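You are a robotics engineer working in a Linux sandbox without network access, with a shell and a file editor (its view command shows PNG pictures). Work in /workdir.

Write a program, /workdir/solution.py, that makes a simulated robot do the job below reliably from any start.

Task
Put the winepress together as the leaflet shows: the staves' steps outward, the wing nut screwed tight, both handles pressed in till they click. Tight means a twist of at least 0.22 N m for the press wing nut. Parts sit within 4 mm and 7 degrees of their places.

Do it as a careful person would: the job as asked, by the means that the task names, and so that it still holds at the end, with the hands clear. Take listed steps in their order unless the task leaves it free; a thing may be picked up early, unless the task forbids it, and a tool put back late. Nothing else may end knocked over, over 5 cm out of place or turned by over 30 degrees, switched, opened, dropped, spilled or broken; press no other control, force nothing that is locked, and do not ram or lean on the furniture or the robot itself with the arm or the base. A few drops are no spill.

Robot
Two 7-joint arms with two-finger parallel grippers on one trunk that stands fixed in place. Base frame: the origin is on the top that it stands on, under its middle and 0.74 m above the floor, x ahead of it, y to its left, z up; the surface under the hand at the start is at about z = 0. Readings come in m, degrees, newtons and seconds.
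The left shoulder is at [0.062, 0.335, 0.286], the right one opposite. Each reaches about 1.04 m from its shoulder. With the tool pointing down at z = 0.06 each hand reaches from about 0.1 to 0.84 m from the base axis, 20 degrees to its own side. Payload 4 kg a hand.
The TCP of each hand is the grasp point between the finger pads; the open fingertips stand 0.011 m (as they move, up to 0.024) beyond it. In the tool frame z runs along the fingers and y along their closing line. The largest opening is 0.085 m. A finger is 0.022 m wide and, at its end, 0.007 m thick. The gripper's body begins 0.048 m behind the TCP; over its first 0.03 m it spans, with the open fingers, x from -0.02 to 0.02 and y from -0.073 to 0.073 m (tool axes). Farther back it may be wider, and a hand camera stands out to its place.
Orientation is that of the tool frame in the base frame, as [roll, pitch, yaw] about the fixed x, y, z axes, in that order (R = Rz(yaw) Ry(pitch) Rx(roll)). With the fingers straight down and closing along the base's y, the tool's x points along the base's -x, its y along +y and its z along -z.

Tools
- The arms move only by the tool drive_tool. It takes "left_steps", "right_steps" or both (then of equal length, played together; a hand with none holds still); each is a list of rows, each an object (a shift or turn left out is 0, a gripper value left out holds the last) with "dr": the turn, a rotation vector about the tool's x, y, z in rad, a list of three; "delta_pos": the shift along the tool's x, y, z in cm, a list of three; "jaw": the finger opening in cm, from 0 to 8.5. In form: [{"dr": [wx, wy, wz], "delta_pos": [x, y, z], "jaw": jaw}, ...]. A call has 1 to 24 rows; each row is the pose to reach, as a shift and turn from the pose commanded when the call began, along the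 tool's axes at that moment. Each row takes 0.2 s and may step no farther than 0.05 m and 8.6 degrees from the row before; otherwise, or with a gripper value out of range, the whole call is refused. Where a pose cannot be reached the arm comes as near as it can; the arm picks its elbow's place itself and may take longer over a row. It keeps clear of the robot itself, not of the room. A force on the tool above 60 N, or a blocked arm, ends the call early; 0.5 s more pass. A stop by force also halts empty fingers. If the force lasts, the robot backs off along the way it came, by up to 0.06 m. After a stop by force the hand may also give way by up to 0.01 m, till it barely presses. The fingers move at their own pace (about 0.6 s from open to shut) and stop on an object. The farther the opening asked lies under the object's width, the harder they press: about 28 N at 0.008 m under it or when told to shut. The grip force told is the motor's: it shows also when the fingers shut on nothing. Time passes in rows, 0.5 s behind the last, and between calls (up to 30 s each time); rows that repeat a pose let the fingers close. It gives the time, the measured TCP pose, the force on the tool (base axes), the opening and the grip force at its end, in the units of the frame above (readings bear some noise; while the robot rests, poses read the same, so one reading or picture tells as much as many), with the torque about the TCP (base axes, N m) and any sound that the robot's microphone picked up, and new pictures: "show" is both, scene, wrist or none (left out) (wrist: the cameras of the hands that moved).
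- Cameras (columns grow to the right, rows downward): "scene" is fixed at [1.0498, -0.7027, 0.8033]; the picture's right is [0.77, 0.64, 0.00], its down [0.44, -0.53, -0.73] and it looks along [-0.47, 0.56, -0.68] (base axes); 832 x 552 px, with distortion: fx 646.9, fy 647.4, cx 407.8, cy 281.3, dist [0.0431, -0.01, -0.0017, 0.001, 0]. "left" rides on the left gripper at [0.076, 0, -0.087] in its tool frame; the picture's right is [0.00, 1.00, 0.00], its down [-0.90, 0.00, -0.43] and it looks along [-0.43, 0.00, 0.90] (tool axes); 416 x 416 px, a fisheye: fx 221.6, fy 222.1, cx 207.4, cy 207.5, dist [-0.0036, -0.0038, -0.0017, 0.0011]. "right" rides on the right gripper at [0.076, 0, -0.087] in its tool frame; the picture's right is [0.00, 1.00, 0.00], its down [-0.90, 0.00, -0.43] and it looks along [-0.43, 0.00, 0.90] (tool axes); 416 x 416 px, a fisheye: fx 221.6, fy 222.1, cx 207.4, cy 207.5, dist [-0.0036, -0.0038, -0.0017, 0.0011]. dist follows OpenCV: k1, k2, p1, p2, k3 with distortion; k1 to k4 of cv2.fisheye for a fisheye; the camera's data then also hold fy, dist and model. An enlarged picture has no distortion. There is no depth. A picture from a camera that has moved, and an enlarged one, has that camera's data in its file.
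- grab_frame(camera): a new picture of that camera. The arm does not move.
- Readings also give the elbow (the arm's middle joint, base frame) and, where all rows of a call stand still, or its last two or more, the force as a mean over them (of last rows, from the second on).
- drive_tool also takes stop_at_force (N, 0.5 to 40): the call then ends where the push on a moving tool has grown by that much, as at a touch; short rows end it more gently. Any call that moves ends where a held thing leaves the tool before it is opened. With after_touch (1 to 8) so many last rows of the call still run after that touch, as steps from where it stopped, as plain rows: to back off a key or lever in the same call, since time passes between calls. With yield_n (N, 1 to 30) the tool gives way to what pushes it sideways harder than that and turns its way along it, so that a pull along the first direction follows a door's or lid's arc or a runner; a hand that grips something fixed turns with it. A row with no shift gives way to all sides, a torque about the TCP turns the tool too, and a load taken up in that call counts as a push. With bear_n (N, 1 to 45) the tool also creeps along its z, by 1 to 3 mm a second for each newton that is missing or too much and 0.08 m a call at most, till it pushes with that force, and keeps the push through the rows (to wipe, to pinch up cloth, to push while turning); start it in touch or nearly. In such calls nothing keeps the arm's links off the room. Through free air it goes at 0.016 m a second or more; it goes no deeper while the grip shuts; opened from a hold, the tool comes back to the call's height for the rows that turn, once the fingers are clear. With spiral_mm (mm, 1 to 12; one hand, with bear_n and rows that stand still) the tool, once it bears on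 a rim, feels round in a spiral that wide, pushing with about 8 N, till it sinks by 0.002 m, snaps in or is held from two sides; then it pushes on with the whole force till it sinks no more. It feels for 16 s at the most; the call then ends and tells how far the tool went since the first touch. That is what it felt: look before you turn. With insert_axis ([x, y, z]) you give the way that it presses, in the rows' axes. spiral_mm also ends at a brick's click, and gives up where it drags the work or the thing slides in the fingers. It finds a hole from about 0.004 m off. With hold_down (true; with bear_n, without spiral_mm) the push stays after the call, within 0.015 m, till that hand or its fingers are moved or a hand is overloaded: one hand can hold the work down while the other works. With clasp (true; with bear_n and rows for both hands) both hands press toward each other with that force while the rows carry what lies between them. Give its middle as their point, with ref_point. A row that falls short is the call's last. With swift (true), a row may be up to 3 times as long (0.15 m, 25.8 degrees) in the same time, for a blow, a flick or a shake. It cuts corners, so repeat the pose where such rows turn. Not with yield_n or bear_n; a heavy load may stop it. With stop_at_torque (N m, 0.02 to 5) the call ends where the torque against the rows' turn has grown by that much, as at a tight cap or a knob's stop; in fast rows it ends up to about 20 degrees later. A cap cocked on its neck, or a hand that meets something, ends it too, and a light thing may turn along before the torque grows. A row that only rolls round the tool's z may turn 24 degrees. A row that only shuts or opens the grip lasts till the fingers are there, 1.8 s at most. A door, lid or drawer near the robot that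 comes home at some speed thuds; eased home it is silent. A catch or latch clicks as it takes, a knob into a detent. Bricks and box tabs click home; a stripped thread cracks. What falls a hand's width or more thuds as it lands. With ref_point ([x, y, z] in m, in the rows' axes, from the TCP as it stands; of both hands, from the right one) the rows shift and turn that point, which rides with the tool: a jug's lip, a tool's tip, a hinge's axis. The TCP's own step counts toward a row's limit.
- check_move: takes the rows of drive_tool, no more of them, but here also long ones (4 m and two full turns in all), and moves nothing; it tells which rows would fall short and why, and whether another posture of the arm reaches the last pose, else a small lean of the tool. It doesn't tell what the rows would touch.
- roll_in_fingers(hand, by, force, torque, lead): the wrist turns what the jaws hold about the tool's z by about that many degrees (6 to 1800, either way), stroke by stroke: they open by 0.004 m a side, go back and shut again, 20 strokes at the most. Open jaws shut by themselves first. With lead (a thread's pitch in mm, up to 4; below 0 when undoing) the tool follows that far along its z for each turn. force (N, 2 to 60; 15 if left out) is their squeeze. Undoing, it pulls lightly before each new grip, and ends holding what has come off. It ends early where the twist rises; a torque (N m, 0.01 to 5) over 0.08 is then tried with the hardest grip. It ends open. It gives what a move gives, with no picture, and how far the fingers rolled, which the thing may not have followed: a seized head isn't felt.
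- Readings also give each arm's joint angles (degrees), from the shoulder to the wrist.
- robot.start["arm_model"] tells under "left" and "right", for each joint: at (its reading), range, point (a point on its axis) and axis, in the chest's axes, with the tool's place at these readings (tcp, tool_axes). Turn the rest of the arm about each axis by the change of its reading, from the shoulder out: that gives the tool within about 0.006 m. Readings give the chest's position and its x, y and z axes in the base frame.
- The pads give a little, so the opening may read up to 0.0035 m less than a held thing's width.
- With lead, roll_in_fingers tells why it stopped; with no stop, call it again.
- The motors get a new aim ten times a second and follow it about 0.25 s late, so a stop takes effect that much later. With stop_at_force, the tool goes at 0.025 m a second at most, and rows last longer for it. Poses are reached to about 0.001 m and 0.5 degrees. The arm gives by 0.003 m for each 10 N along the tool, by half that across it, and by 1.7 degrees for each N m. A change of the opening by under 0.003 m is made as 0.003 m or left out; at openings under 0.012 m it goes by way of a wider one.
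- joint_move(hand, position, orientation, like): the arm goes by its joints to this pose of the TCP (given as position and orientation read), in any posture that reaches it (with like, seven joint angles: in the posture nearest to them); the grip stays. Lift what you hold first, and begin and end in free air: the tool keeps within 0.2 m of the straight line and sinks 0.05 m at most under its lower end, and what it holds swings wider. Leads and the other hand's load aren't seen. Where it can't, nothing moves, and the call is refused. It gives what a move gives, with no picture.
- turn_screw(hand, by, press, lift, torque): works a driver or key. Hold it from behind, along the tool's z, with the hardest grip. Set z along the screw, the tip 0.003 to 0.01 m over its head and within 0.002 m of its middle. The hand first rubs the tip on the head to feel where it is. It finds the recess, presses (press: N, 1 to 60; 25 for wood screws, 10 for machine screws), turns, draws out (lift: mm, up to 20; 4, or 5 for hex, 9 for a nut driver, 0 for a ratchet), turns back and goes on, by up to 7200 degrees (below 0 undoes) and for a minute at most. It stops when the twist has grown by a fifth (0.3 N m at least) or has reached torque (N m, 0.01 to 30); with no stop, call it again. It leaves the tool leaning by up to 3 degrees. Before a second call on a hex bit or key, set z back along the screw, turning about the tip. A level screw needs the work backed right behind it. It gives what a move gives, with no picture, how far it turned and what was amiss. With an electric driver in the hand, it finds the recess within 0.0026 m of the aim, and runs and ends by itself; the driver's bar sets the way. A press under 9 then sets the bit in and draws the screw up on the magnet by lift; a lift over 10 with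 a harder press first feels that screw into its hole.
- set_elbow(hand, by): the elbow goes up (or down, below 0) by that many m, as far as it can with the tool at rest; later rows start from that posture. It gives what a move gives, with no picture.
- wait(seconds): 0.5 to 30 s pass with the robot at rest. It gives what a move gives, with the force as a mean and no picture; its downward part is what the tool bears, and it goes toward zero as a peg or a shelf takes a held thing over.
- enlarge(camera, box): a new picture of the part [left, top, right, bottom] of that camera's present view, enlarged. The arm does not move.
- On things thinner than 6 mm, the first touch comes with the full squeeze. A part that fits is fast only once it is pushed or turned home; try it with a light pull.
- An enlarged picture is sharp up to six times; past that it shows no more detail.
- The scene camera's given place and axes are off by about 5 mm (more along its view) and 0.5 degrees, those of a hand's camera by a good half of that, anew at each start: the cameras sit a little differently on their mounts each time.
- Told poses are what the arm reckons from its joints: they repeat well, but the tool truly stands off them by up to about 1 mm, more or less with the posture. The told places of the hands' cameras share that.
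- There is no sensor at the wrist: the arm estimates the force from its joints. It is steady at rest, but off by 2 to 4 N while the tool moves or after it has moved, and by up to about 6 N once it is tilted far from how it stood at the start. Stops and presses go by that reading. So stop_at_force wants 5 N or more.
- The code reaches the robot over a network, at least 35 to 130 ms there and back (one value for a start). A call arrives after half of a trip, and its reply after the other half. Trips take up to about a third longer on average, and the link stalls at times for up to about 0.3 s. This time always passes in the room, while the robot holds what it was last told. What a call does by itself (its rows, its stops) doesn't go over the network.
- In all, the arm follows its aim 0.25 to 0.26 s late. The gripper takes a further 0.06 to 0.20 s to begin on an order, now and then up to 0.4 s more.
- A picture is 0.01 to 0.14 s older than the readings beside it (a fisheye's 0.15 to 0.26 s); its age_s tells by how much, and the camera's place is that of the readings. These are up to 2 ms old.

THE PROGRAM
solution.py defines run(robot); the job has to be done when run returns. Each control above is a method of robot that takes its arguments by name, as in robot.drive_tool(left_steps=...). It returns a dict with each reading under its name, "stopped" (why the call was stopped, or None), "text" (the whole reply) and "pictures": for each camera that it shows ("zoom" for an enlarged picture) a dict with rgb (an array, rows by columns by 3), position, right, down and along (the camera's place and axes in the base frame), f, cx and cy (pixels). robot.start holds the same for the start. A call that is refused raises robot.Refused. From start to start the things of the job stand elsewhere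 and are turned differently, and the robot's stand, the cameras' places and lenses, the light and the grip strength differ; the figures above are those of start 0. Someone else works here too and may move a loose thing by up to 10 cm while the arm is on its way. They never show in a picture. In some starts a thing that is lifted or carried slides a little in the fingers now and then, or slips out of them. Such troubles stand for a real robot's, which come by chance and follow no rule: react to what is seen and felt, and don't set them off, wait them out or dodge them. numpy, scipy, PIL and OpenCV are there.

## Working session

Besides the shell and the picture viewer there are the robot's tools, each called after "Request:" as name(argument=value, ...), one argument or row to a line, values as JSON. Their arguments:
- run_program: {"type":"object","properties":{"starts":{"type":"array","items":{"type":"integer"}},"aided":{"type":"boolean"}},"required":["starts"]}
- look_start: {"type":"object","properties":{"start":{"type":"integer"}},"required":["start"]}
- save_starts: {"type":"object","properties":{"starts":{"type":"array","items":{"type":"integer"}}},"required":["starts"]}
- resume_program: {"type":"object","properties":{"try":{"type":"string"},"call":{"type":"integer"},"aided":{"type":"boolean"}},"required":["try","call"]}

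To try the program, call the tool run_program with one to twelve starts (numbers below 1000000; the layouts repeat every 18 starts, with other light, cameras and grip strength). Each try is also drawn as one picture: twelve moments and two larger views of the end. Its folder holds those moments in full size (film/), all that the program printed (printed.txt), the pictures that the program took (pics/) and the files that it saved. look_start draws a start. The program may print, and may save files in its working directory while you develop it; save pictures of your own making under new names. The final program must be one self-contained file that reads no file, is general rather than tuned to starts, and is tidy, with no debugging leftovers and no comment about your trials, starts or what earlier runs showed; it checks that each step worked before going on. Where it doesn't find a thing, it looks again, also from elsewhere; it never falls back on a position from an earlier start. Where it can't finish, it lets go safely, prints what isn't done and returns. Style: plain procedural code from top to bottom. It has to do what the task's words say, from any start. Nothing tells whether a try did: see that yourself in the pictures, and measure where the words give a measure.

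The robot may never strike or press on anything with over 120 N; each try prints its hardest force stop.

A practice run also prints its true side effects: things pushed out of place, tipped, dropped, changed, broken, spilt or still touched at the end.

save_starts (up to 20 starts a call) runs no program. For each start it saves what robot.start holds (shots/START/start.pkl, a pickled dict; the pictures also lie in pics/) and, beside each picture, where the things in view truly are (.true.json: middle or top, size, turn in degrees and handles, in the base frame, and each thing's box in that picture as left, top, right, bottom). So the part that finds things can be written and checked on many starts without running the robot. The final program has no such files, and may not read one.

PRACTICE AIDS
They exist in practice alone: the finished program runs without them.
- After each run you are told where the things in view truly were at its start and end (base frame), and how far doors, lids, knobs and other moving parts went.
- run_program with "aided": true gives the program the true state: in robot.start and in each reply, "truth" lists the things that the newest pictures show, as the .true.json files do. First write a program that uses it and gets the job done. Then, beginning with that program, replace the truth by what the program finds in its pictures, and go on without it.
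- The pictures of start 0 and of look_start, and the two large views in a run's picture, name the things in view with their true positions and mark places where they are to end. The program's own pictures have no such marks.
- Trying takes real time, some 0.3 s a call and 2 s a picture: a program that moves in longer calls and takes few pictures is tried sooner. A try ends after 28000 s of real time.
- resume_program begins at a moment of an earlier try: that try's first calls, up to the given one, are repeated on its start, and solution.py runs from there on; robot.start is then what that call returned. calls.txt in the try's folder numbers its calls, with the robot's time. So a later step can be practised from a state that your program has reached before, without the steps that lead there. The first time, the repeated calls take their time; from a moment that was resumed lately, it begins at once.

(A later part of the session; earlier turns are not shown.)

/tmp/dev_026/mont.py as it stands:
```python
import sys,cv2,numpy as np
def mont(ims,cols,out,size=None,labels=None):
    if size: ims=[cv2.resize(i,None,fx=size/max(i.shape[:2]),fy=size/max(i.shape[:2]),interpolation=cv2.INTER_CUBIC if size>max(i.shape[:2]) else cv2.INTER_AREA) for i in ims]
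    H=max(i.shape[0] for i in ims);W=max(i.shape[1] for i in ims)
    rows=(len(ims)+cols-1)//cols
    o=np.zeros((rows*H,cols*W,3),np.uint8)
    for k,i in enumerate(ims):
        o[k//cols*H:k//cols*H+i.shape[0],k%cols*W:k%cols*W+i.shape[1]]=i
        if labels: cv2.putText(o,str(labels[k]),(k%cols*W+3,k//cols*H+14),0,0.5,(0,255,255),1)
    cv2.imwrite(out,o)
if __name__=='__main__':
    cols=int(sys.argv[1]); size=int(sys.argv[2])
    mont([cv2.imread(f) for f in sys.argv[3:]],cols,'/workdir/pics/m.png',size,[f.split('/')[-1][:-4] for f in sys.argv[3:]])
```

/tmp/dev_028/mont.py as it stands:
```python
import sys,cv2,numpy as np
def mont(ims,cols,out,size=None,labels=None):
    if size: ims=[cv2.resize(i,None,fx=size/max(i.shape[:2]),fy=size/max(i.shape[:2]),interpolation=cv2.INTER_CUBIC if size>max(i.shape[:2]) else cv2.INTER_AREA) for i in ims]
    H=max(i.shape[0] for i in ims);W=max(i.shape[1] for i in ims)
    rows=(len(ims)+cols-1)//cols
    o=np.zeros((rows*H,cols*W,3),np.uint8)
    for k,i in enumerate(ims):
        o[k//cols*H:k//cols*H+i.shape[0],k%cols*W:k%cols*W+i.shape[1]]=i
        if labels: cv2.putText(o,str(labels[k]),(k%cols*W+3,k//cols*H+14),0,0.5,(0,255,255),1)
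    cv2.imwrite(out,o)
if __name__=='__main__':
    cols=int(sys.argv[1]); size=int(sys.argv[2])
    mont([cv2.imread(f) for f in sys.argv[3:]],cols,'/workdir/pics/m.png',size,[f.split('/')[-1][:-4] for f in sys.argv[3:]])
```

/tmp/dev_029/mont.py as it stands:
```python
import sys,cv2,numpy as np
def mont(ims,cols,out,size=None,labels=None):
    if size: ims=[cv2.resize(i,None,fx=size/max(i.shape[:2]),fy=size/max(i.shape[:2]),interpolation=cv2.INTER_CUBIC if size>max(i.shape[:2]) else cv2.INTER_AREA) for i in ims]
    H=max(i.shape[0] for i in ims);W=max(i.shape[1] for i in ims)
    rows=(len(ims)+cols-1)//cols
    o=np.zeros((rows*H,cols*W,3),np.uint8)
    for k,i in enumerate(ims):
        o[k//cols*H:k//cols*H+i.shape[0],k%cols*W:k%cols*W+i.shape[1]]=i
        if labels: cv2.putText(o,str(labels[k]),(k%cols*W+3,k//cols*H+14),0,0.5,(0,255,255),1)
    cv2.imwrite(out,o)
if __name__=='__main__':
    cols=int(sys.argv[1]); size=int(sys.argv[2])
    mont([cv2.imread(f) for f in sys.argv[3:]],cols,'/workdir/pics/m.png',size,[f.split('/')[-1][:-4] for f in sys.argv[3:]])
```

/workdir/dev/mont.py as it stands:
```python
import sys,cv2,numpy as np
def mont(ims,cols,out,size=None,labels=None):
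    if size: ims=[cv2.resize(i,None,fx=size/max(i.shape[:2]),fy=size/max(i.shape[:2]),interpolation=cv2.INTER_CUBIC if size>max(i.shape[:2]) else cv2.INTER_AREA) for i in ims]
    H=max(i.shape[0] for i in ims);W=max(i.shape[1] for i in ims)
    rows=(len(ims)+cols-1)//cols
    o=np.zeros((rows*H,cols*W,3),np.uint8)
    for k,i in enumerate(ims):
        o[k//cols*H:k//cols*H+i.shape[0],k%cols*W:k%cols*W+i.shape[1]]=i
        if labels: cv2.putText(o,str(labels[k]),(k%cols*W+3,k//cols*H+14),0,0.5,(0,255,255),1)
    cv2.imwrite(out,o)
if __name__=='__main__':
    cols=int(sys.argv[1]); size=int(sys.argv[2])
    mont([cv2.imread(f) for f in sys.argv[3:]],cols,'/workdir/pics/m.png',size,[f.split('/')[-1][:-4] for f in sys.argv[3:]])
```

Request:
run_program(
  starts=[29,30,32,33,34,18,20,22],
)

```text
start 29: the program ran to its end; ended at 1067 s after 739 calls; force stops 0; side effects: none; picture: runs/030_start29/film.png
truly, at the start (base frame, m): winepress stand middle [0.513, -0.011, 0.088], turned 9.0 degrees; oak stave middle [0.635, -0.417, 0.058], turned 0.0 degrees; oak stave middle [0.635, -0.361, 0.058], turned 0.0 degrees; oak stave middle [0.635, -0.305, 0.058], turned 0.0 degrees; oak stave middle [0.635, -0.249, 0.058], turned 0.0 degrees; oak stave middle [0.635, -0.193, 0.058], turned 0.0 degrees; oak stave middle [0.565, -0.417, 0.058], turned 0.0 degrees; oak stave middle [0.565, -0.361, 0.058], turned 0.0 degrees; oak stave middle [0.565, -0.305, 0.058], turned 0.0 degrees; oak stave middle [0.565, -0.249, 0.058], turned 0.0 degrees; oak stave middle [0.565, -0.193, 0.058], turned 0.0 degrees; press plate middle [0.425, -0.387, 0.031], turned 90.0 degrees; press block middle [0.517, -0.312, 0.021], turned 15.0 degrees; press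 block middle [0.465, -0.207, 0.021], turned 90.0 degrees; thrust collar middle [0.387, -0.294, 0.013], turned 125.0 degrees; wide hoop middle [0.615, 0.254, 0.015], turned 176.0 degrees
truly, at the end (base frame, m): winepress stand middle [0.513, -0.011, 0.088], turned 9.0 degrees; oak stave middle [0.473, -0.041, 0.086], turned -136.0 degrees; oak stave middle [0.457, -0.011, 0.086], turned -170.0 degrees; oak stave middle [0.463, 0.023, 0.086], turned 152.0 degrees; oak stave middle [0.487, 0.048, 0.086], turned 117.0 degrees; oak stave middle [0.521, 0.053, 0.086], turned 81.0 degrees; oak stave middle [0.552, 0.037, 0.086], turned 44.0 degrees; oak stave middle [0.503, -0.057, 0.086], turned -99.0 degrees; oak stave middle [0.537, -0.051, 0.086], turned -63.0 degrees; oak stave middle [0.561, -0.028, 0.086], turned -27.0 degrees; oak stave middle [0.567, 0.006, 0.086], turned 10.0 degrees; press plate middle [0.512, -0.002, 0.077], turned 128.0 degrees; press block middle [0.512, -0.002, 0.136], turned 9.0 degrees; press block middle [0.512, -0.002, 0.111], turned 99.0 degrees; thrust collar middle [0.512, -0.002, 0.153], turned 103.0 degrees; wide hoop middle [0.512, -0.002, 0.083], turned -172.0 degrees

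start 30: the program ran to its end; ended at 1028 s after 730 calls; force stops 0; side effects: none; picture: runs/030_start30/film.png
truly, at the start (base frame, m): winepress stand middle [0.552, 0.03, 0.088], turned -5.0 degrees; oak stave middle [0.685, -0.367, 0.058], turned 0.0 degrees; oak stave middle [0.685, -0.311, 0.058], turned 0.0 degrees; oak stave middle [0.685, -0.255, 0.058], turned 0.0 degrees; oak stave middle [0.685, -0.199, 0.058], turned 0.0 degrees; oak stave middle [0.685, -0.143, 0.058], turned 0.0 degrees; oak stave middle [0.615, -0.367, 0.058], turned 0.0 degrees; oak stave middle [0.615, -0.311, 0.058], turned 0.0 degrees; oak stave middle [0.615, -0.255, 0.058], turned 0.0 degrees; oak stave middle [0.615, -0.199, 0.058], turned 0.0 degrees; oak stave middle [0.615, -0.143, 0.058], turned 0.0 degrees; press plate middle [0.475, -0.357, 0.031], turned -4.0 degrees; press block middle [0.53, -0.223, 0.021], turned 56.0 degrees; press block middle [0.524, -0.136, 0.021], turned 135.0 degrees; thrust collar middle [0.438, -0.249, 0.013], turned -172.0 degrees; wide hoop middle [0.66, 0.242, 0.015], turned 179.0 degrees
truly, at the end (base frame, m): winepress stand middle [0.552, 0.03, 0.088], turned -5.0 degrees; oak stave middle [0.505, 0.01, 0.086], turned -150.0 degrees; oak stave middle [0.497, 0.044, 0.086], turned 176.0 degrees; oak stave middle [0.511, 0.075, 0.086], turned 140.0 degrees; oak stave middle [0.54, 0.093, 0.086], turned 103.0 degrees; oak stave middle [0.574, 0.09, 0.086], turned 67.0 degrees; oak stave middle [0.531, -0.012, 0.086], turned -113.0 degrees; oak stave middle [0.565, -0.015, 0.086], turned -78.0 degrees; oak stave middle [0.594, 0.003, 0.086], turned -41.0 degrees; oak stave middle [0.608, 0.034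, 0.086], turned -5.0 degrees; oak stave middle [0.6, 0.068, 0.086], turned 32.0 degrees; press plate middle [0.552, 0.039, 0.077], turned 51.0 degrees; press block middle [0.552, 0.039, 0.136], turned 84.0 degrees; press block middle [0.552, 0.039, 0.111], turned 174.0 degrees; thrust collar middle [0.552, 0.038, 0.153], turned -136.0 degrees; wide hoop middle [0.552, 0.038, 0.083], turned 175.0 degrees

start 32: the program ran to its end; ended at 1420 s after 896 calls; force stops 0; side effects: none; picture: runs/030_start32/film.png
truly, at the start (base frame, m): winepress stand middle [0.495, 0.044, 0.088], turned 84.0 degrees; oak stave middle [0.685, -0.367, 0.058], turned 0.0 degrees; oak stave middle [0.685, -0.311, 0.058], turned 0.0 degrees; oak stave middle [0.685, -0.255, 0.058], turned 0.0 degrees; oak stave middle [0.685, -0.199, 0.058], turned 0.0 degrees; oak stave middle [0.685, -0.143, 0.058], turned 0.0 degrees; oak stave middle [0.615, -0.367, 0.058], turned 0.0 degrees; oak stave middle [0.615, -0.311, 0.058], turned 0.0 degrees; oak stave middle [0.615, -0.255, 0.058], turned 0.0 degrees; oak stave middle [0.615, -0.199, 0.058], turned 0.0 degrees; oak stave middle [0.615, -0.143, 0.058], turned 0.0 degrees; press plate middle [0.465, -0.335, 0.031], turned 144.0 degrees; press block middle [0.525, -0.212, 0.021], turned 123.0 degrees; press block middle [0.513, -0.12, 0.021], turned -98.0 degrees; thrust collar middle [0.367, -0.241, 0.005], turned -177.0 degrees; wide hoop middle [0.651, 0.244, 0.015], turned 3.0 degrees
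truly, at the end (base frame, m): winepress stand middle [0.495, 0.044, 0.088], turned 84.0 degrees; oak stave middle [0.449, 0.004, 0.086], turned -132.0 degrees; oak stave middle [0.432, 0.033, 0.086], turned -167.0 degrees; oak stave middle [0.48, -0.01, 0.086], turned -96.0 degrees; oak stave middle [0.514, -0.002, 0.086], turned -60.0 degrees; oak stave middle [0.537, 0.023, 0.086], turned -23.0 degrees; oak stave middle [0.523, 0.087, 0.086], turned 47.0 degrees; oak stave middle [0.435, 0.068, 0.086], turned 157.0 degrees; oak stave middle [0.458, 0.093, 0.086], turned 121.0 degrees; oak stave middle [0.492, 0.1, 0.086], turned 85.0 degrees; oak stave middle [0.54, 0.057, 0.086], turned 13.0 degrees; press plate middle [0.486, 0.045, 0.077], turned 139.0 degrees; press block middle [0.487, 0.045, 0.111], turned 85.0 degrees; press block middle [0.485, 0.046, 0.136], turned -6.0 degrees; thrust collar middle [0.486, 0.046, 0.153], turned -125.0 degrees; wide hoop middle [0.486, 0.045, 0.083], turned -96.0 degrees

start 33: the program ran to its end; ended at 1402 s after 872 calls; force stops 0; side effects: none; picture: runs/030_start33/film.png
truly, at the start (base frame, m): winepress stand middle [0.503, -0.034, 0.088], turned 1.0 degrees; oak stave middle [0.635, -0.417, 0.058], turned 0.0 degrees; oak stave middle [0.635, -0.361, 0.058], turned 0.0 degrees; oak stave middle [0.635, -0.305, 0.058], turned 0.0 degrees; oak stave middle [0.635, -0.249, 0.058], turned 0.0 degrees; oak stave middle [0.635, -0.193, 0.058], turned 0.0 degrees; oak stave middle [0.565, -0.417, 0.058], turned 0.0 degrees; oak stave middle [0.565, -0.361, 0.058], turned 0.0 degrees; oak stave middle [0.565, -0.305, 0.058], turned 0.0 degrees; oak stave middle [0.565, -0.249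, 0.058], turned 0.0 degrees; oak stave middle [0.565, -0.193, 0.058], turned 0.0 degrees; press plate middle [0.408, -0.417, 0.031], turned -105.0 degrees; press block middle [0.447, -0.28, 0.021], turned 106.0 degrees; press block middle [0.468, -0.189, 0.021], turned -145.0 degrees; thrust collar middle [0.371, -0.299, 0.013], turned -117.0 degrees; wide hoop middle [0.595, 0.22, 0.015], turned 90.0 degrees
truly, at the end (base frame, m): winepress stand middle [0.503, -0.034, 0.088], turned 1.0 degrees; oak stave middle [0.459, -0.059, 0.086], turned -142.0 degrees; oak stave middle [0.448, -0.027, 0.086], turned 180.0 degrees; oak stave middle [0.487, -0.079, 0.086], turned -106.0 degrees; oak stave middle [0.485, 0.026, 0.086], turned 109.0 degrees; oak stave middle [0.519, 0.027, 0.086], turned 74.0 degrees; oak stave middle [0.548, 0.008, 0.086], turned 37.0 degrees; oak stave middle [0.458, 0.006, 0.086], turned 145.0 degrees; oak stave middle [0.521, -0.078, 0.086], turned -71.0 degrees; oak stave middle [0.549, -0.058, 0.086], turned -35.0 degrees; oak stave middle [0.559, -0.025, 0.086], turned 1.0 degrees; press plate middle [0.503, -0.025, 0.077], turned -40.0 degrees; press block middle [0.504, -0.026, 0.136], turned 90.0 degrees; press block middle [0.503, -0.026, 0.111], turned -90.0 degrees; thrust collar middle [0.504, -0.026, 0.153], turned -87.0 degrees; wide hoop middle [0.503, -0.026, 0.083], turned -180.0 degrees

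start 34: the program ran to its end; ended at 1086 s after 743 calls; force stops 0; side effects: none; picture: runs/030_start34/film.png
truly, at the start (base frame, m): winepress stand middle [0.516, 0.078, 0.088], turned -118.0 degrees; oak stave middle [0.635, -0.317, 0.058], turned 0.0 degrees; oak stave middle [0.635, -0.261, 0.058], turned 0.0 degrees; oak stave middle [0.635, -0.205, 0.058], turned 0.0 degrees; oak stave middle [0.635, -0.149, 0.058], turned 0.0 degrees; oak stave middle [0.635, -0.093, 0.058], turned 0.0 degrees; oak stave middle [0.565, -0.317, 0.058], turned 0.0 degrees; oak stave middle [0.565, -0.261, 0.058], turned 0.0 degrees; oak stave middle [0.565, -0.205, 0.058], turned 0.0 degrees; oak stave middle [0.565, -0.149, 0.058], turned 0.0 degrees; oak stave middle [0.565, -0.093, 0.058], turned 0.0 degrees; press plate middle [0.408, -0.282, 0.031], turned -41.0 degrees; press block middle [0.465, -0.185, 0.021], turned 90.0 degrees; press block middle [0.451, -0.09, 0.021], turned -178.0 degrees; thrust collar middle [0.366, -0.103, 0.013], turned 54.0 degrees; wide hoop middle [0.595, 0.32, 0.015], turned 90.0 degrees
truly, at the end (base frame, m): winepress stand middle [0.516, 0.078, 0.088], turned -118.0 degrees; oak stave middle [0.475, 0.049, 0.086], turned -154.0 degrees; oak stave middle [0.47, 0.083, 0.086], turned 170.0 degrees; oak stave middle [0.486, 0.114, 0.086], turned 134.0 degrees; oak stave middle [0.516, 0.129, 0.086], turned 98.0 degrees; oak stave middle [0.579, 0.064, 0.086], turned -10.0 degrees; oak stave middle [0.499, 0.025, 0.086], turned -118.0 degrees; oak stave middle [0.532, 0.019, 0.086], turned -82.0 degrees; oak stave middle [0.563, 0.034, 0.086], turned -46.0 degrees; oak stave middle [0.574,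 0.099, 0.086], turned 26.0 degrees; oak stave middle [0.55, 0.123, 0.086], turned 63.0 degrees; press plate middle [0.524, 0.074, 0.077], turned -3.0 degrees; press block middle [0.524, 0.073, 0.111], turned 152.0 degrees; press block middle [0.525, 0.074, 0.136], turned 152.0 degrees; thrust collar middle [0.524, 0.075, 0.153], turned 73.0 degrees; wide hoop middle [0.524, 0.073, 0.083], turned 62.0 degrees

start 18: the program ran to its end; ended at 1059 s after 741 calls; force stops 0; side effects: none; picture: runs/030_start18/film.png
truly, at the start (base frame, m): winepress stand middle [0.525, -0.076, 0.088], turned -119.0 degrees; oak stave middle [0.685, -0.467, 0.058], turned 0.0 degrees; oak stave middle [0.685, -0.411, 0.058], turned 0.0 degrees; oak stave middle [0.685, -0.355, 0.058], turned 0.0 degrees; oak stave middle [0.685, -0.299, 0.058], turned 0.0 degrees; oak stave middle [0.685, -0.243, 0.058], turned 0.0 degrees; oak stave middle [0.615, -0.467, 0.058], turned 0.0 degrees; oak stave middle [0.615, -0.411, 0.058], turned 0.0 degrees; oak stave middle [0.615, -0.355, 0.058], turned 0.0 degrees; oak stave middle [0.615, -0.299, 0.058], turned 0.0 degrees; oak stave middle [0.615, -0.243, 0.058], turned 0.0 degrees; press plate middle [0.459, -0.47, 0.031], turned -175.0 degrees; press block middle [0.487, -0.382, 0.021], turned 106.0 degrees; press block middle [0.515, -0.257, 0.021], turned 90.0 degrees; thrust collar middle [0.417, -0.289, 0.013], turned 126.0 degrees; wide hoop middle [0.651, 0.173, 0.015], turned 87.0 degrees
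truly, at the end (base frame, m): winepress stand middle [0.525, -0.076, 0.088], turned -119.0 degrees; oak stave middle [0.482, -0.103, 0.086], turned -155.0 degrees; oak stave middle [0.505, -0.129, 0.086], turned -119.0 degrees; oak stave middle [0.539, -0.135, 0.086], turned -83.0 degrees; oak stave middle [0.526, -0.025, 0.086], turned 96.0 degrees; oak stave middle [0.559, -0.032, 0.086], turned 60.0 degrees; oak stave middle [0.478, -0.069, 0.086], turned 168.0 degrees; oak stave middle [0.495, -0.039, 0.086], turned 133.0 degrees; oak stave middle [0.57, -0.121, 0.086], turned -48.0 degrees; oak stave middle [0.587, -0.091, 0.086], turned -11.0 degrees; oak stave middle [0.583, -0.057, 0.086], turned 25.0 degrees; press plate middle [0.533, -0.08, 0.077], turned -139.0 degrees; press block middle [0.532, -0.081, 0.136], turned 151.0 degrees; press block middle [0.533, -0.08, 0.111], turned 60.0 degrees; thrust collar middle [0.532, -0.081, 0.153], turned 131.0 degrees; wide hoop middle [0.533, -0.08, 0.083], turned 61.0 degrees

start 20: the program ran to its end; ended at 1012 s after 742 calls; force stops 0; side effects: none; picture: runs/030_start20/film.png
truly, at the start (base frame, m): winepress stand middle [0.521, 0.005, 0.088], turned -84.0 degrees; oak stave middle [0.585, -0.417, 0.058], turned 0.0 degrees; oak stave middle [0.585, -0.361, 0.058], turned 0.0 degrees; oak stave middle [0.585, -0.305, 0.058], turned 0.0 degrees; oak stave middle [0.585, -0.249, 0.058], turned 0.0 degrees; oak stave middle [0.585, -0.193, 0.058], turned 0.0 degrees; oak stave middle [0.515, -0.417, 0.058], turned 0.0 degrees; oak stave middle [0.515, -0.361, 0.058], turned 0.0 degrees; oak stave middle [0.515, -0.305, 0.058], turned 0.0 degrees; oak stave middle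 [0.515, -0.249, 0.058], turned 0.0 degrees; oak stave middle [0.515, -0.193, 0.058], turned 0.0 degrees; press plate middle [0.375, -0.387, 0.031], turned 90.0 degrees; press block middle [0.415, -0.285, 0.021], turned 90.0 degrees; press block middle [0.408, -0.147, 0.017], turned -92.0 degrees; thrust collar middle [0.268, -0.276, 0.005], turned -81.0 degrees; wide hoop middle [0.549, 0.231, 0.015], turned 89.0 degrees
truly, at the end (base frame, m): winepress stand middle [0.521, 0.005, 0.088], turned -84.0 degrees; oak stave middle [0.479, -0.016, 0.086], turned -156.0 degrees; oak stave middle [0.476, 0.018, 0.086], turned 169.0 degrees; oak stave middle [0.493, 0.048, 0.086], turned 131.0 degrees; oak stave middle [0.524, 0.061, 0.086], turned 97.0 degrees; oak stave middle [0.558, 0.055, 0.086], turned 61.0 degrees; oak stave middle [0.502, -0.042, 0.086], turned -121.0 degrees; oak stave middle [0.535, -0.049, 0.086], turned -84.0 degrees; oak stave middle [0.567, -0.035, 0.086], turned -48.0 degrees; oak stave middle [0.584, -0.005, 0.086], turned -11.0 degrees; oak stave middle [0.581, 0.029, 0.086], turned 25.0 degrees; press plate middle [0.53, 0.006, 0.077], turned 126.0 degrees; press block middle [0.53, 0.007, 0.111], turned 6.0 degrees; press block middle [0.53, 0.006, 0.136], turned -173.0 degrees; thrust collar middle [0.53, 0.007, 0.153], turned -148.0 degrees; wide hoop middle [0.53, 0.006, 0.083], turned 96.0 degrees

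start 22: the program ran to its end; ended at 1225 s after 826 calls; force stops 0; side effects: none; picture: runs/030_start22/film.png
truly, at the start (base frame, m): winepress stand middle [0.562, 0.081, 0.088], turned -155.0 degrees; oak stave middle [0.685, -0.317, 0.058], turned 0.0 degrees; oak stave middle [0.685, -0.261, 0.058], turned 0.0 degrees; oak stave middle [0.685, -0.205, 0.058], turned 0.0 degrees; oak stave middle [0.685, -0.149, 0.058], turned 0.0 degrees; oak stave middle [0.685, -0.093, 0.058], turned 0.0 degrees; oak stave middle [0.615, -0.317, 0.058], turned 0.0 degrees; oak stave middle [0.615, -0.261, 0.058], turned 0.0 degrees; oak stave middle [0.615, -0.205, 0.058], turned 0.0 degrees; oak stave middle [0.615, -0.149, 0.058], turned 0.0 degrees; oak stave middle [0.615, -0.093, 0.058], turned 0.0 degrees; press plate middle [0.457, -0.315, 0.031], turned 103.0 degrees; press block middle [0.537, -0.181, 0.021], turned 104.0 degrees; press block middle [0.515, -0.107, 0.021], turned 90.0 degrees; thrust collar middle [0.439, -0.215, 0.013], turned -151.0 degrees; wide hoop middle [0.66, 0.368, 0.015], turned -99.0 degrees
truly, at the end (base frame, m): winepress stand middle [0.563, 0.081, 0.088], turned -155.0 degrees; oak stave middle [0.539, 0.025, 0.086], turned -119.0 degrees; oak stave middle [0.512, 0.084, 0.086], turned 169.0 degrees; oak stave middle [0.56, 0.128, 0.086], turned 97.0 degrees; oak stave middle [0.604, 0.032, 0.086], turned -47.0 degrees; oak stave middle [0.516, 0.05, 0.086], turned -156.0 degrees; oak stave middle [0.617, 0.096, 0.086], turned 25.0 degrees; oak stave middle [0.573, 0.018, 0.086], turned -83.0 degrees; oak stave middle [0.529, 0.114, 0.086], turned 134.0 degrees; oak stave middle [0.593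, 0.121, 0.086], turned 62.0 degrees; oak stave middle [0.621, 0.062, 0.086], turned -11.0 degrees; press plate middle [0.566, 0.073, 0.077], turned 66.0 degrees; press block middle [0.567, 0.073, 0.136], turned 114.0 degrees; press block middle [0.566, 0.072, 0.111], turned 24.0 degrees; thrust collar middle [0.566, 0.073, 0.153], turned -139.0 degrees; wide hoop middle [0.567, 0.073, 0.083], turned -157.0 degrees
```

```bash
cd /workdir; for k in 29 30 32 33 34 18 20 22; do echo "--- $k"; grep -E "^(==|Trying|Stopped|END|The |Traceback|  PUT|  study|  tighten True|  pressed)|False|RELAY|stopped|thud|crack" runs/030_start$k/log.txt | grep -v "turn_nut\|torque grew" | awk '/^==/{h=$2" "$3; next} {print "["h"] "$0}' | cut -c1-190; done; python3 dev/mont.py 2 1000 runs/030_start{29,30,32,33,34,18,20,22}/final.jpg
```

```text
--- 29
[1 stave]       [150s #91 383r] lower r [563.3   3.7 141.3] F [-1.1 -1.5  2.2] Tz -0.04 o 0.0108 stopped in row 10 (right hand): the force on the tool changed by as much as was asked; the co
[3 stave]       [209s #141 506r] lower r [556.4 -28.5 141.1] F [-0.4 -0.8  2.6] Tz -0.02 o 0.0108 stopped in row 10 (right hand): the force on the tool changed by as much as was asked; the c
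[6 stave]       [296s #214 688r] lower r [464.8  20.7 140.9] F [-0.5 -1.6  0.9] Tz -0.08 o 0.0108 stopped in row 10 (right hand): the force on the tool changed by as much as was asked; the c
[7 stave]       [324s #240 754r] lower r [502.3 -52.9 141.3] F [-1.2 -0.2  1.6] Tz 0.0 o 0.0108 stopped in row 10 (right hand): the force on the tool changed by as much as was asked; the com
[8 stave]       [354s #264 825r] lower r [460.  -10.6 141.2] F [-0.9 -0.5  0.7] Tz -0.05 o 0.0108 stopped in row 10 (right hand): the force on the tool changed by as much as was asked; the c
[9 stave]       [382s #288 892r] lower r [473.3 -38.  140.9] F [-1.4 -0.4  0.9] Tz 0.0 o 0.0108 stopped in row 10 (right hand): the force on the tool changed by as much as was asked; the com
[16 nut]   tighten True 0.71
[17 handle]   pressed [923s #669 2691r] {'heard', 'snap'}
[18 handle]   take [954s #672 2800r] left [388.97 193.62  37.92] cost 3.8 crowd 0.0 lean 0,3 w 20 jaw 32 RELAY
[18 handle]   pressed [1062s #733 3089r] {'heard', 'snap'}
[18 handle] END [1067s #736 3096r] 19 stand [510.47  -2.51   0.  ] [0.   0.   8.87]
--- 30
[1 stave]       [141s #90 366r] lower r [574.   86.4 157.6] F [-1.4 -0.3  1.3] Tz 0.07 o 0.0106 stopped in row 5 (right hand): the force on the tool changed by as much as was asked; the comm
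[1 stave]       [156s #91 404r] push_in r [576.8  83.7 140.8] F [ 1.9 -0.9  2.3] Tz 0.25 o 0.0106 the right tool went since the first touch: [0.0027, -0.0026, -0.0168] stopped in row 2 (righ
[8 stave]       [356s #267 834r] lower r [531.6  -9.3 156.7] F [ 0.9 -1.   2.2] Tz -0.1 o 0.0106 stopped in row 6 (right hand): the force on the tool changed by as much as was asked; the com
[8 stave]       [361s #268 850r] push_in r [532.1  -7.  140.9] F [-2.  -0.9  0.9] Tz -0.04 o 0.0106 the right tool went since the first touch: [0.0001, 0.002, -0.0157] stopped in row 2 (righ
[9 stave]       [393s #294 925r] lower r [507.4  12.6 155.1] F [-0.2 -1.3 -1.5] Tz -0.01 o 0.0106 stopped in row 6 (right hand): the force on the tool changed by as much as was asked; the co
[16 nut]   tighten False 0.0
[16 nut]   tighten True 0.61
[17 handle]   pressed [976s #685 3064r] {'heard', 'snap'}
[18 handle]   pressed [1023s #724 3215r] {'heard', 'snap'}
[18 handle] END [1028s #727 3223r] 19 stand [550.65  39.22   0.  ] [ 0.    0.   -5.08]
--- 32
[5 stave]       [273s #191 636r] lower r [511.8  -0.9 143.6] F [0.  0.4 1.2] Tz -0.03 o 0.0108 stopped in row 10 (right hand): the force on the tool changed by as much as was asked; the comm
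[6 stave]       [292s #207 673r] go r [ 560.3 -199.5  160.7] F [-0.8 -1.2 -0.4] Tz -0.07 o 0.0 stopped in row 7 (right hand): the held thing left the tool; 
[6 stave] Trying again: the stave slipped out of the fingers.
[6 stave]   study [334s #225 764r] [ 539.86 -283.52   16.53] up [1.   0.   0.01] low 7.4 0.91
[6 stave]   take [334s #225 774r] right [ 532.43 -304.24   35.7 ] cost 7.6 crowd 0.2 lean 37,53 w 24 jaw 36 RELAY
[8 stave]       [466s #318 1065r] lower r [435.2  32.5 156.7] F [-1.5 -0.1  1.9] Tz 0.01 o 0.0108 stopped in row 5 (right hand): the force on the tool changed by as much as was asked; the co
[8 stave]       [470s #319 1079r] push_in r [434.9  32.4 141.2] F [ 0.4 -1.2  0.9] Tz -0.01 o 0.0108 the right tool went since the first touch: [-0.0003, -0.0003, -0.0157] stopped in row 2 (
[9 stave]       [501s #345 1152r] lower r [450.5   4.9 142.4] F [-0.6  0.2  0.5] Tz 0.03 o 0.0108 stopped in row 10 (right hand): the force on the tool changed by as much as was asked; the c
[12 plate]   sight [589s #413 1332r] False [0. 0. 0.] [0. 0. 0.] z 8.6 tilt 0 0.18
[12 plate]   study [601s #422 1360r] [ 454.31 -284.4    31.21] up [-0.   -0.01  1.  ] low 8.5 0.91
[15 collar] Trying again: the fingers missed the thrust collar.
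[15 collar] Trying again: the fingers missed the thrust collar.
[15 collar] Trying again: the fingers missed the thrust collar.
[15 collar]       [815s #583 1951r] lower r [485.4  43.9 174. ] F [-0.6  1.5  3.6] Tz -0.02 o 0.038 stopped in row 10 (right hand): the force on the tool changed by as much as was asked; the
[16 nut]   tighten False 0.03
[16 nut]   tighten True 0.6
[17 handle]   pressed [1197s #806 3476r] {'heard', 'snap'}
[18 handle]       [1240s #813 3593r] lower l [436.4 238.2  59.2] F [ 1.7  2.2 -2.5] Tz -0.14 o 0.034 stopped in row 5 (left hand): the force on the tool changed by as much as was asked; the 
[18 handle] Trying again: the fingers met something on their way to the handle.
[18 handle]   take [1285s #822 3737r] left [438.81 250.53  37.34] cost 3.5 crowd 0.1 lean 1,2 w 22 jaw 34 RELAY
[18 handle]   pressed [1415s #890 4044r] {'heard', 'snap'}
[18 handle] END [1420s #893 4051r] 19 stand [484.06  46.5    0.  ] [ 0.    0.   84.16]
--- 33
[0 stave]       [120s #66 327r] lower r [543.3   7.8 140.9] F [0.5 1.1 3. ] Tz -0.13 o 0.0108 stopped in row 10 (right hand): the force on the tool changed by as much as was asked; the comma
[1 stave]       [148s #91 390r] lower r [554.6 -24.4 140.6] F [ 0.1 -0.6  3. ] Tz 0.07 o 0.0108 stopped in row 10 (right hand): the force on the tool changed by as much as was asked; the com
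[2 stave]       [174s #115 448r] lower r [516.8  24.  141.2] F [ 0.2 -0.6  3.5] Tz -0.08 o 0.0108 stopped in row 10 (right hand): the force on the tool changed by as much as was asked; the c
[6 stave]       [288s #215 695r] lower r [459.3   2.6 141. ] F [-0.1 -0.1  3.8] Tz 0.01 o 0.0108 stopped in row 10 (right hand): the force on the tool changed by as much as was asked; the co
[8 stave]       [346s #264 832r] lower r [450.2 -28.8 141.1] F [ 1.2 -1.8  4.2] Tz 0.01 o 0.0108 stopped in row 10 (right hand): the force on the tool changed by as much as was asked; the co
[9 stave]       [374s #288 900r] lower r [461.6 -57.5 140.9] F [1.1 0.4 3.5] Tz -0.07 o 0.0108 stopped in row 10 (right hand): the force on the tool changed by as much as was asked; the comm
[9 stave]   seat [376s #292 906r] False [-0.99  2.53  2.5 ] [ 0.54  0.54 -0.15] st [-0.16  0.04] stave=0.96/222 stand=0.95/1241
[16 nut]   tighten True 0.66
[17 handle]   pressed [1016s #697 2998r] {'snap', 'heard'}
[18 handle] Trying again: the handle is not where it was seen.
[18 handle] Trying again: the handle is not where it was seen.
[18 handle] Trying again: the handle is not where it was seen.
[18 handle]   pressed [1396s #866 4058r] {'snap', 'heard'}
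[18 handle] END [1401s #869 4069r] 19 stand [503.4  -25.04  -0.  ] [0.   0.   0.68]
--- 34
[0 stave]       [126s #66 308r] lower r [571.3  96.6 141.3] F [ 0.7 -0.7  1.2] Tz 0.12 o 0.0108 stopped in row 10 (right hand): the force on the tool changed by as much as was asked; the com
[3 stave]       [216s #142 496r] lower r [516.  125.5 140.8] F [-0.1 -0.2  2.2] Tz 0.18 o 0.0108 stopped in row 10 (right hand): the force on the tool changed by as much as was asked; the co
[6 stave]       [310s #218 686r] lower r [531.9  22.3 140.9] F [0.4 0.6 1.5] Tz 0.35 o 0.0108 stopped in row 10 (right hand): the force on the tool changed by as much as was asked; the comma
[7 stave]       [342s #242 755r] lower r [472.5  81.  146.1] F [-0.1  0.8  1.8] Tz 0.22 o 0.0108 stopped in row 10 (right hand): the force on the tool changed by as much as was asked; the co
[16 nut]   tighten False -0.11
[16 nut]   tighten True 0.86
[17 handle]   seat [996s #667 2830r] False [ 2.68 -0.44  2.7 ] [-0.43 -0.28  0.15] st [-0.6   0.04] handle=0.87/73 stand=0.93/778
[17 handle]   pressed [1022s #689 2934r] {'heard', 'snap'}
[18 handle]   seat [1056s #717 3027r] False [2.47 1.57 3.19] [-0.04 -0.3   0.01] st [-0.18  0.26] handle=0.89/74 stand=0.92/805
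[18 handle]   pressed [1080s #737 3108r] {'heard', 'snap'}
[18 handle] END [1085s #740 3117r] 19 stand [524.72  73.6    0.  ] [  -0.    -0.  -117.8]
--- 18
[3 stave]       [205s #142 467r] lower r [525.5 -28.4 141.2] F [ 1.1 -0.3  1.1] Tz 0.07 o 0.0108 stopped in row 10 (right hand): the force on the tool changed by as much as was asked; the co
[5 stave]       [266s #193 590r] lower r [495.7 -42.7 140.9] F [ 0.7 -1.5  1.8] Tz 0.2 o 0.0108 stopped in row 10 (right hand): the force on the tool changed by as much as was asked; the com
[6 stave]       [294s #218 650r] lower r [ 538.3 -132.2  141.2] F [-1.   0.4  0.6] Tz 0.09 o 0.0108 stopped in row 10 (right hand): the force on the tool changed by as much as was asked; the
[7 stave]       [328s #246 725r] lower r [479.8 -70.8 140.9] F [ 0.8 -1.3  0.6] Tz 0.14 o 0.0108 stopped in row 10 (right hand): the force on the tool changed by as much as was asked; the co
[16 nut]   tighten False 0.09
[16 nut]   tighten True 0.64
[17 handle]   pressed [1000s #696 2921r] {'snap', 'heard'}
[18 handle]   pressed [1053s #735 3078r] {'snap', 'heard'}
[18 handle] END [1059s #738 3088r] 19 stand [531.93 -79.47   0.  ] [  -0.     -0.   -119.27]
--- 20
[2 stave]       [174s #120 417r] lower r [581.8  -5.  141.1] F [-1.4  2.4  1.2] Tz 0.06 o 0.0108 stopped in row 10 (right hand): the force on the tool changed by as much as was asked; the co
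[3 stave]       [205s #145 482r] lower r [524.5  58.5 141. ] F [-1.2  2.   1.2] Tz 0.14 o 0.0108 stopped in row 10 (right hand): the force on the tool changed by as much as was asked; the co
[13 block]   study [504s #393 1133r] [ 407.05 -147.3    14.56] up [-0.25  0.06  0.97] low -4.2 0.92
[14 block]   study [546s #429 1218r] [ 407.13 -147.52   15.52] up [-0.28  0.06  0.96] low -3.6 0.87
[16 nut]   tighten False 0.22
[16 nut]   tighten True 0.84
[17 handle]   pressed [966s #698 2807r] {'heard', 'snap'}
[18 handle]       [992s #721 2881r] lower l [515.1 -36.6 217.4] F [-0.9 -0.1  2.5] Tz 0.2 o 0.022 stopped in row 7 (left hand): the force on the tool changed by as much as was asked; the com
[18 handle]   pressed [1006s #736 2948r] {'heard', 'snap'}
[18 handle] END [1012s #739 2957r] 19 stand [529.49   5.91   0.  ] [  0.     0.   -83.76]
--- 22
[0 stave] Trying again: the stave sat awry in the fingers.
[0 stave] Trying again: the stave sat awry in the fingers.
[2 stave]       [267s #175 586r] lower r [616.3  59.  157.5] F [ 0.5 -1.4 -0.6] Tz 0.22 o 0.0113 stopped in row 6 (right hand): the force on the tool changed by as much as was asked; the com
[16 nut]   tighten False 0.21
[16 nut]   tighten True 0.76
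[17 handle]   pressed [1077s #757 3279r] {'heard', 'snap'}
[18 handle]   take [1109s #760 3391r] left [508.7  306.96  40.45] cost 3.9 crowd 0.4 lean 0,2 w 22 jaw 28 RELAY
[18 handle]   pressed [1217s #820 3633r] {'heard', 'snap'}
[18 handle] END [1224s #823 3644r] 19 stand [567.14  72.38   0.  ] [  -0.    -0.  -155.5]
```

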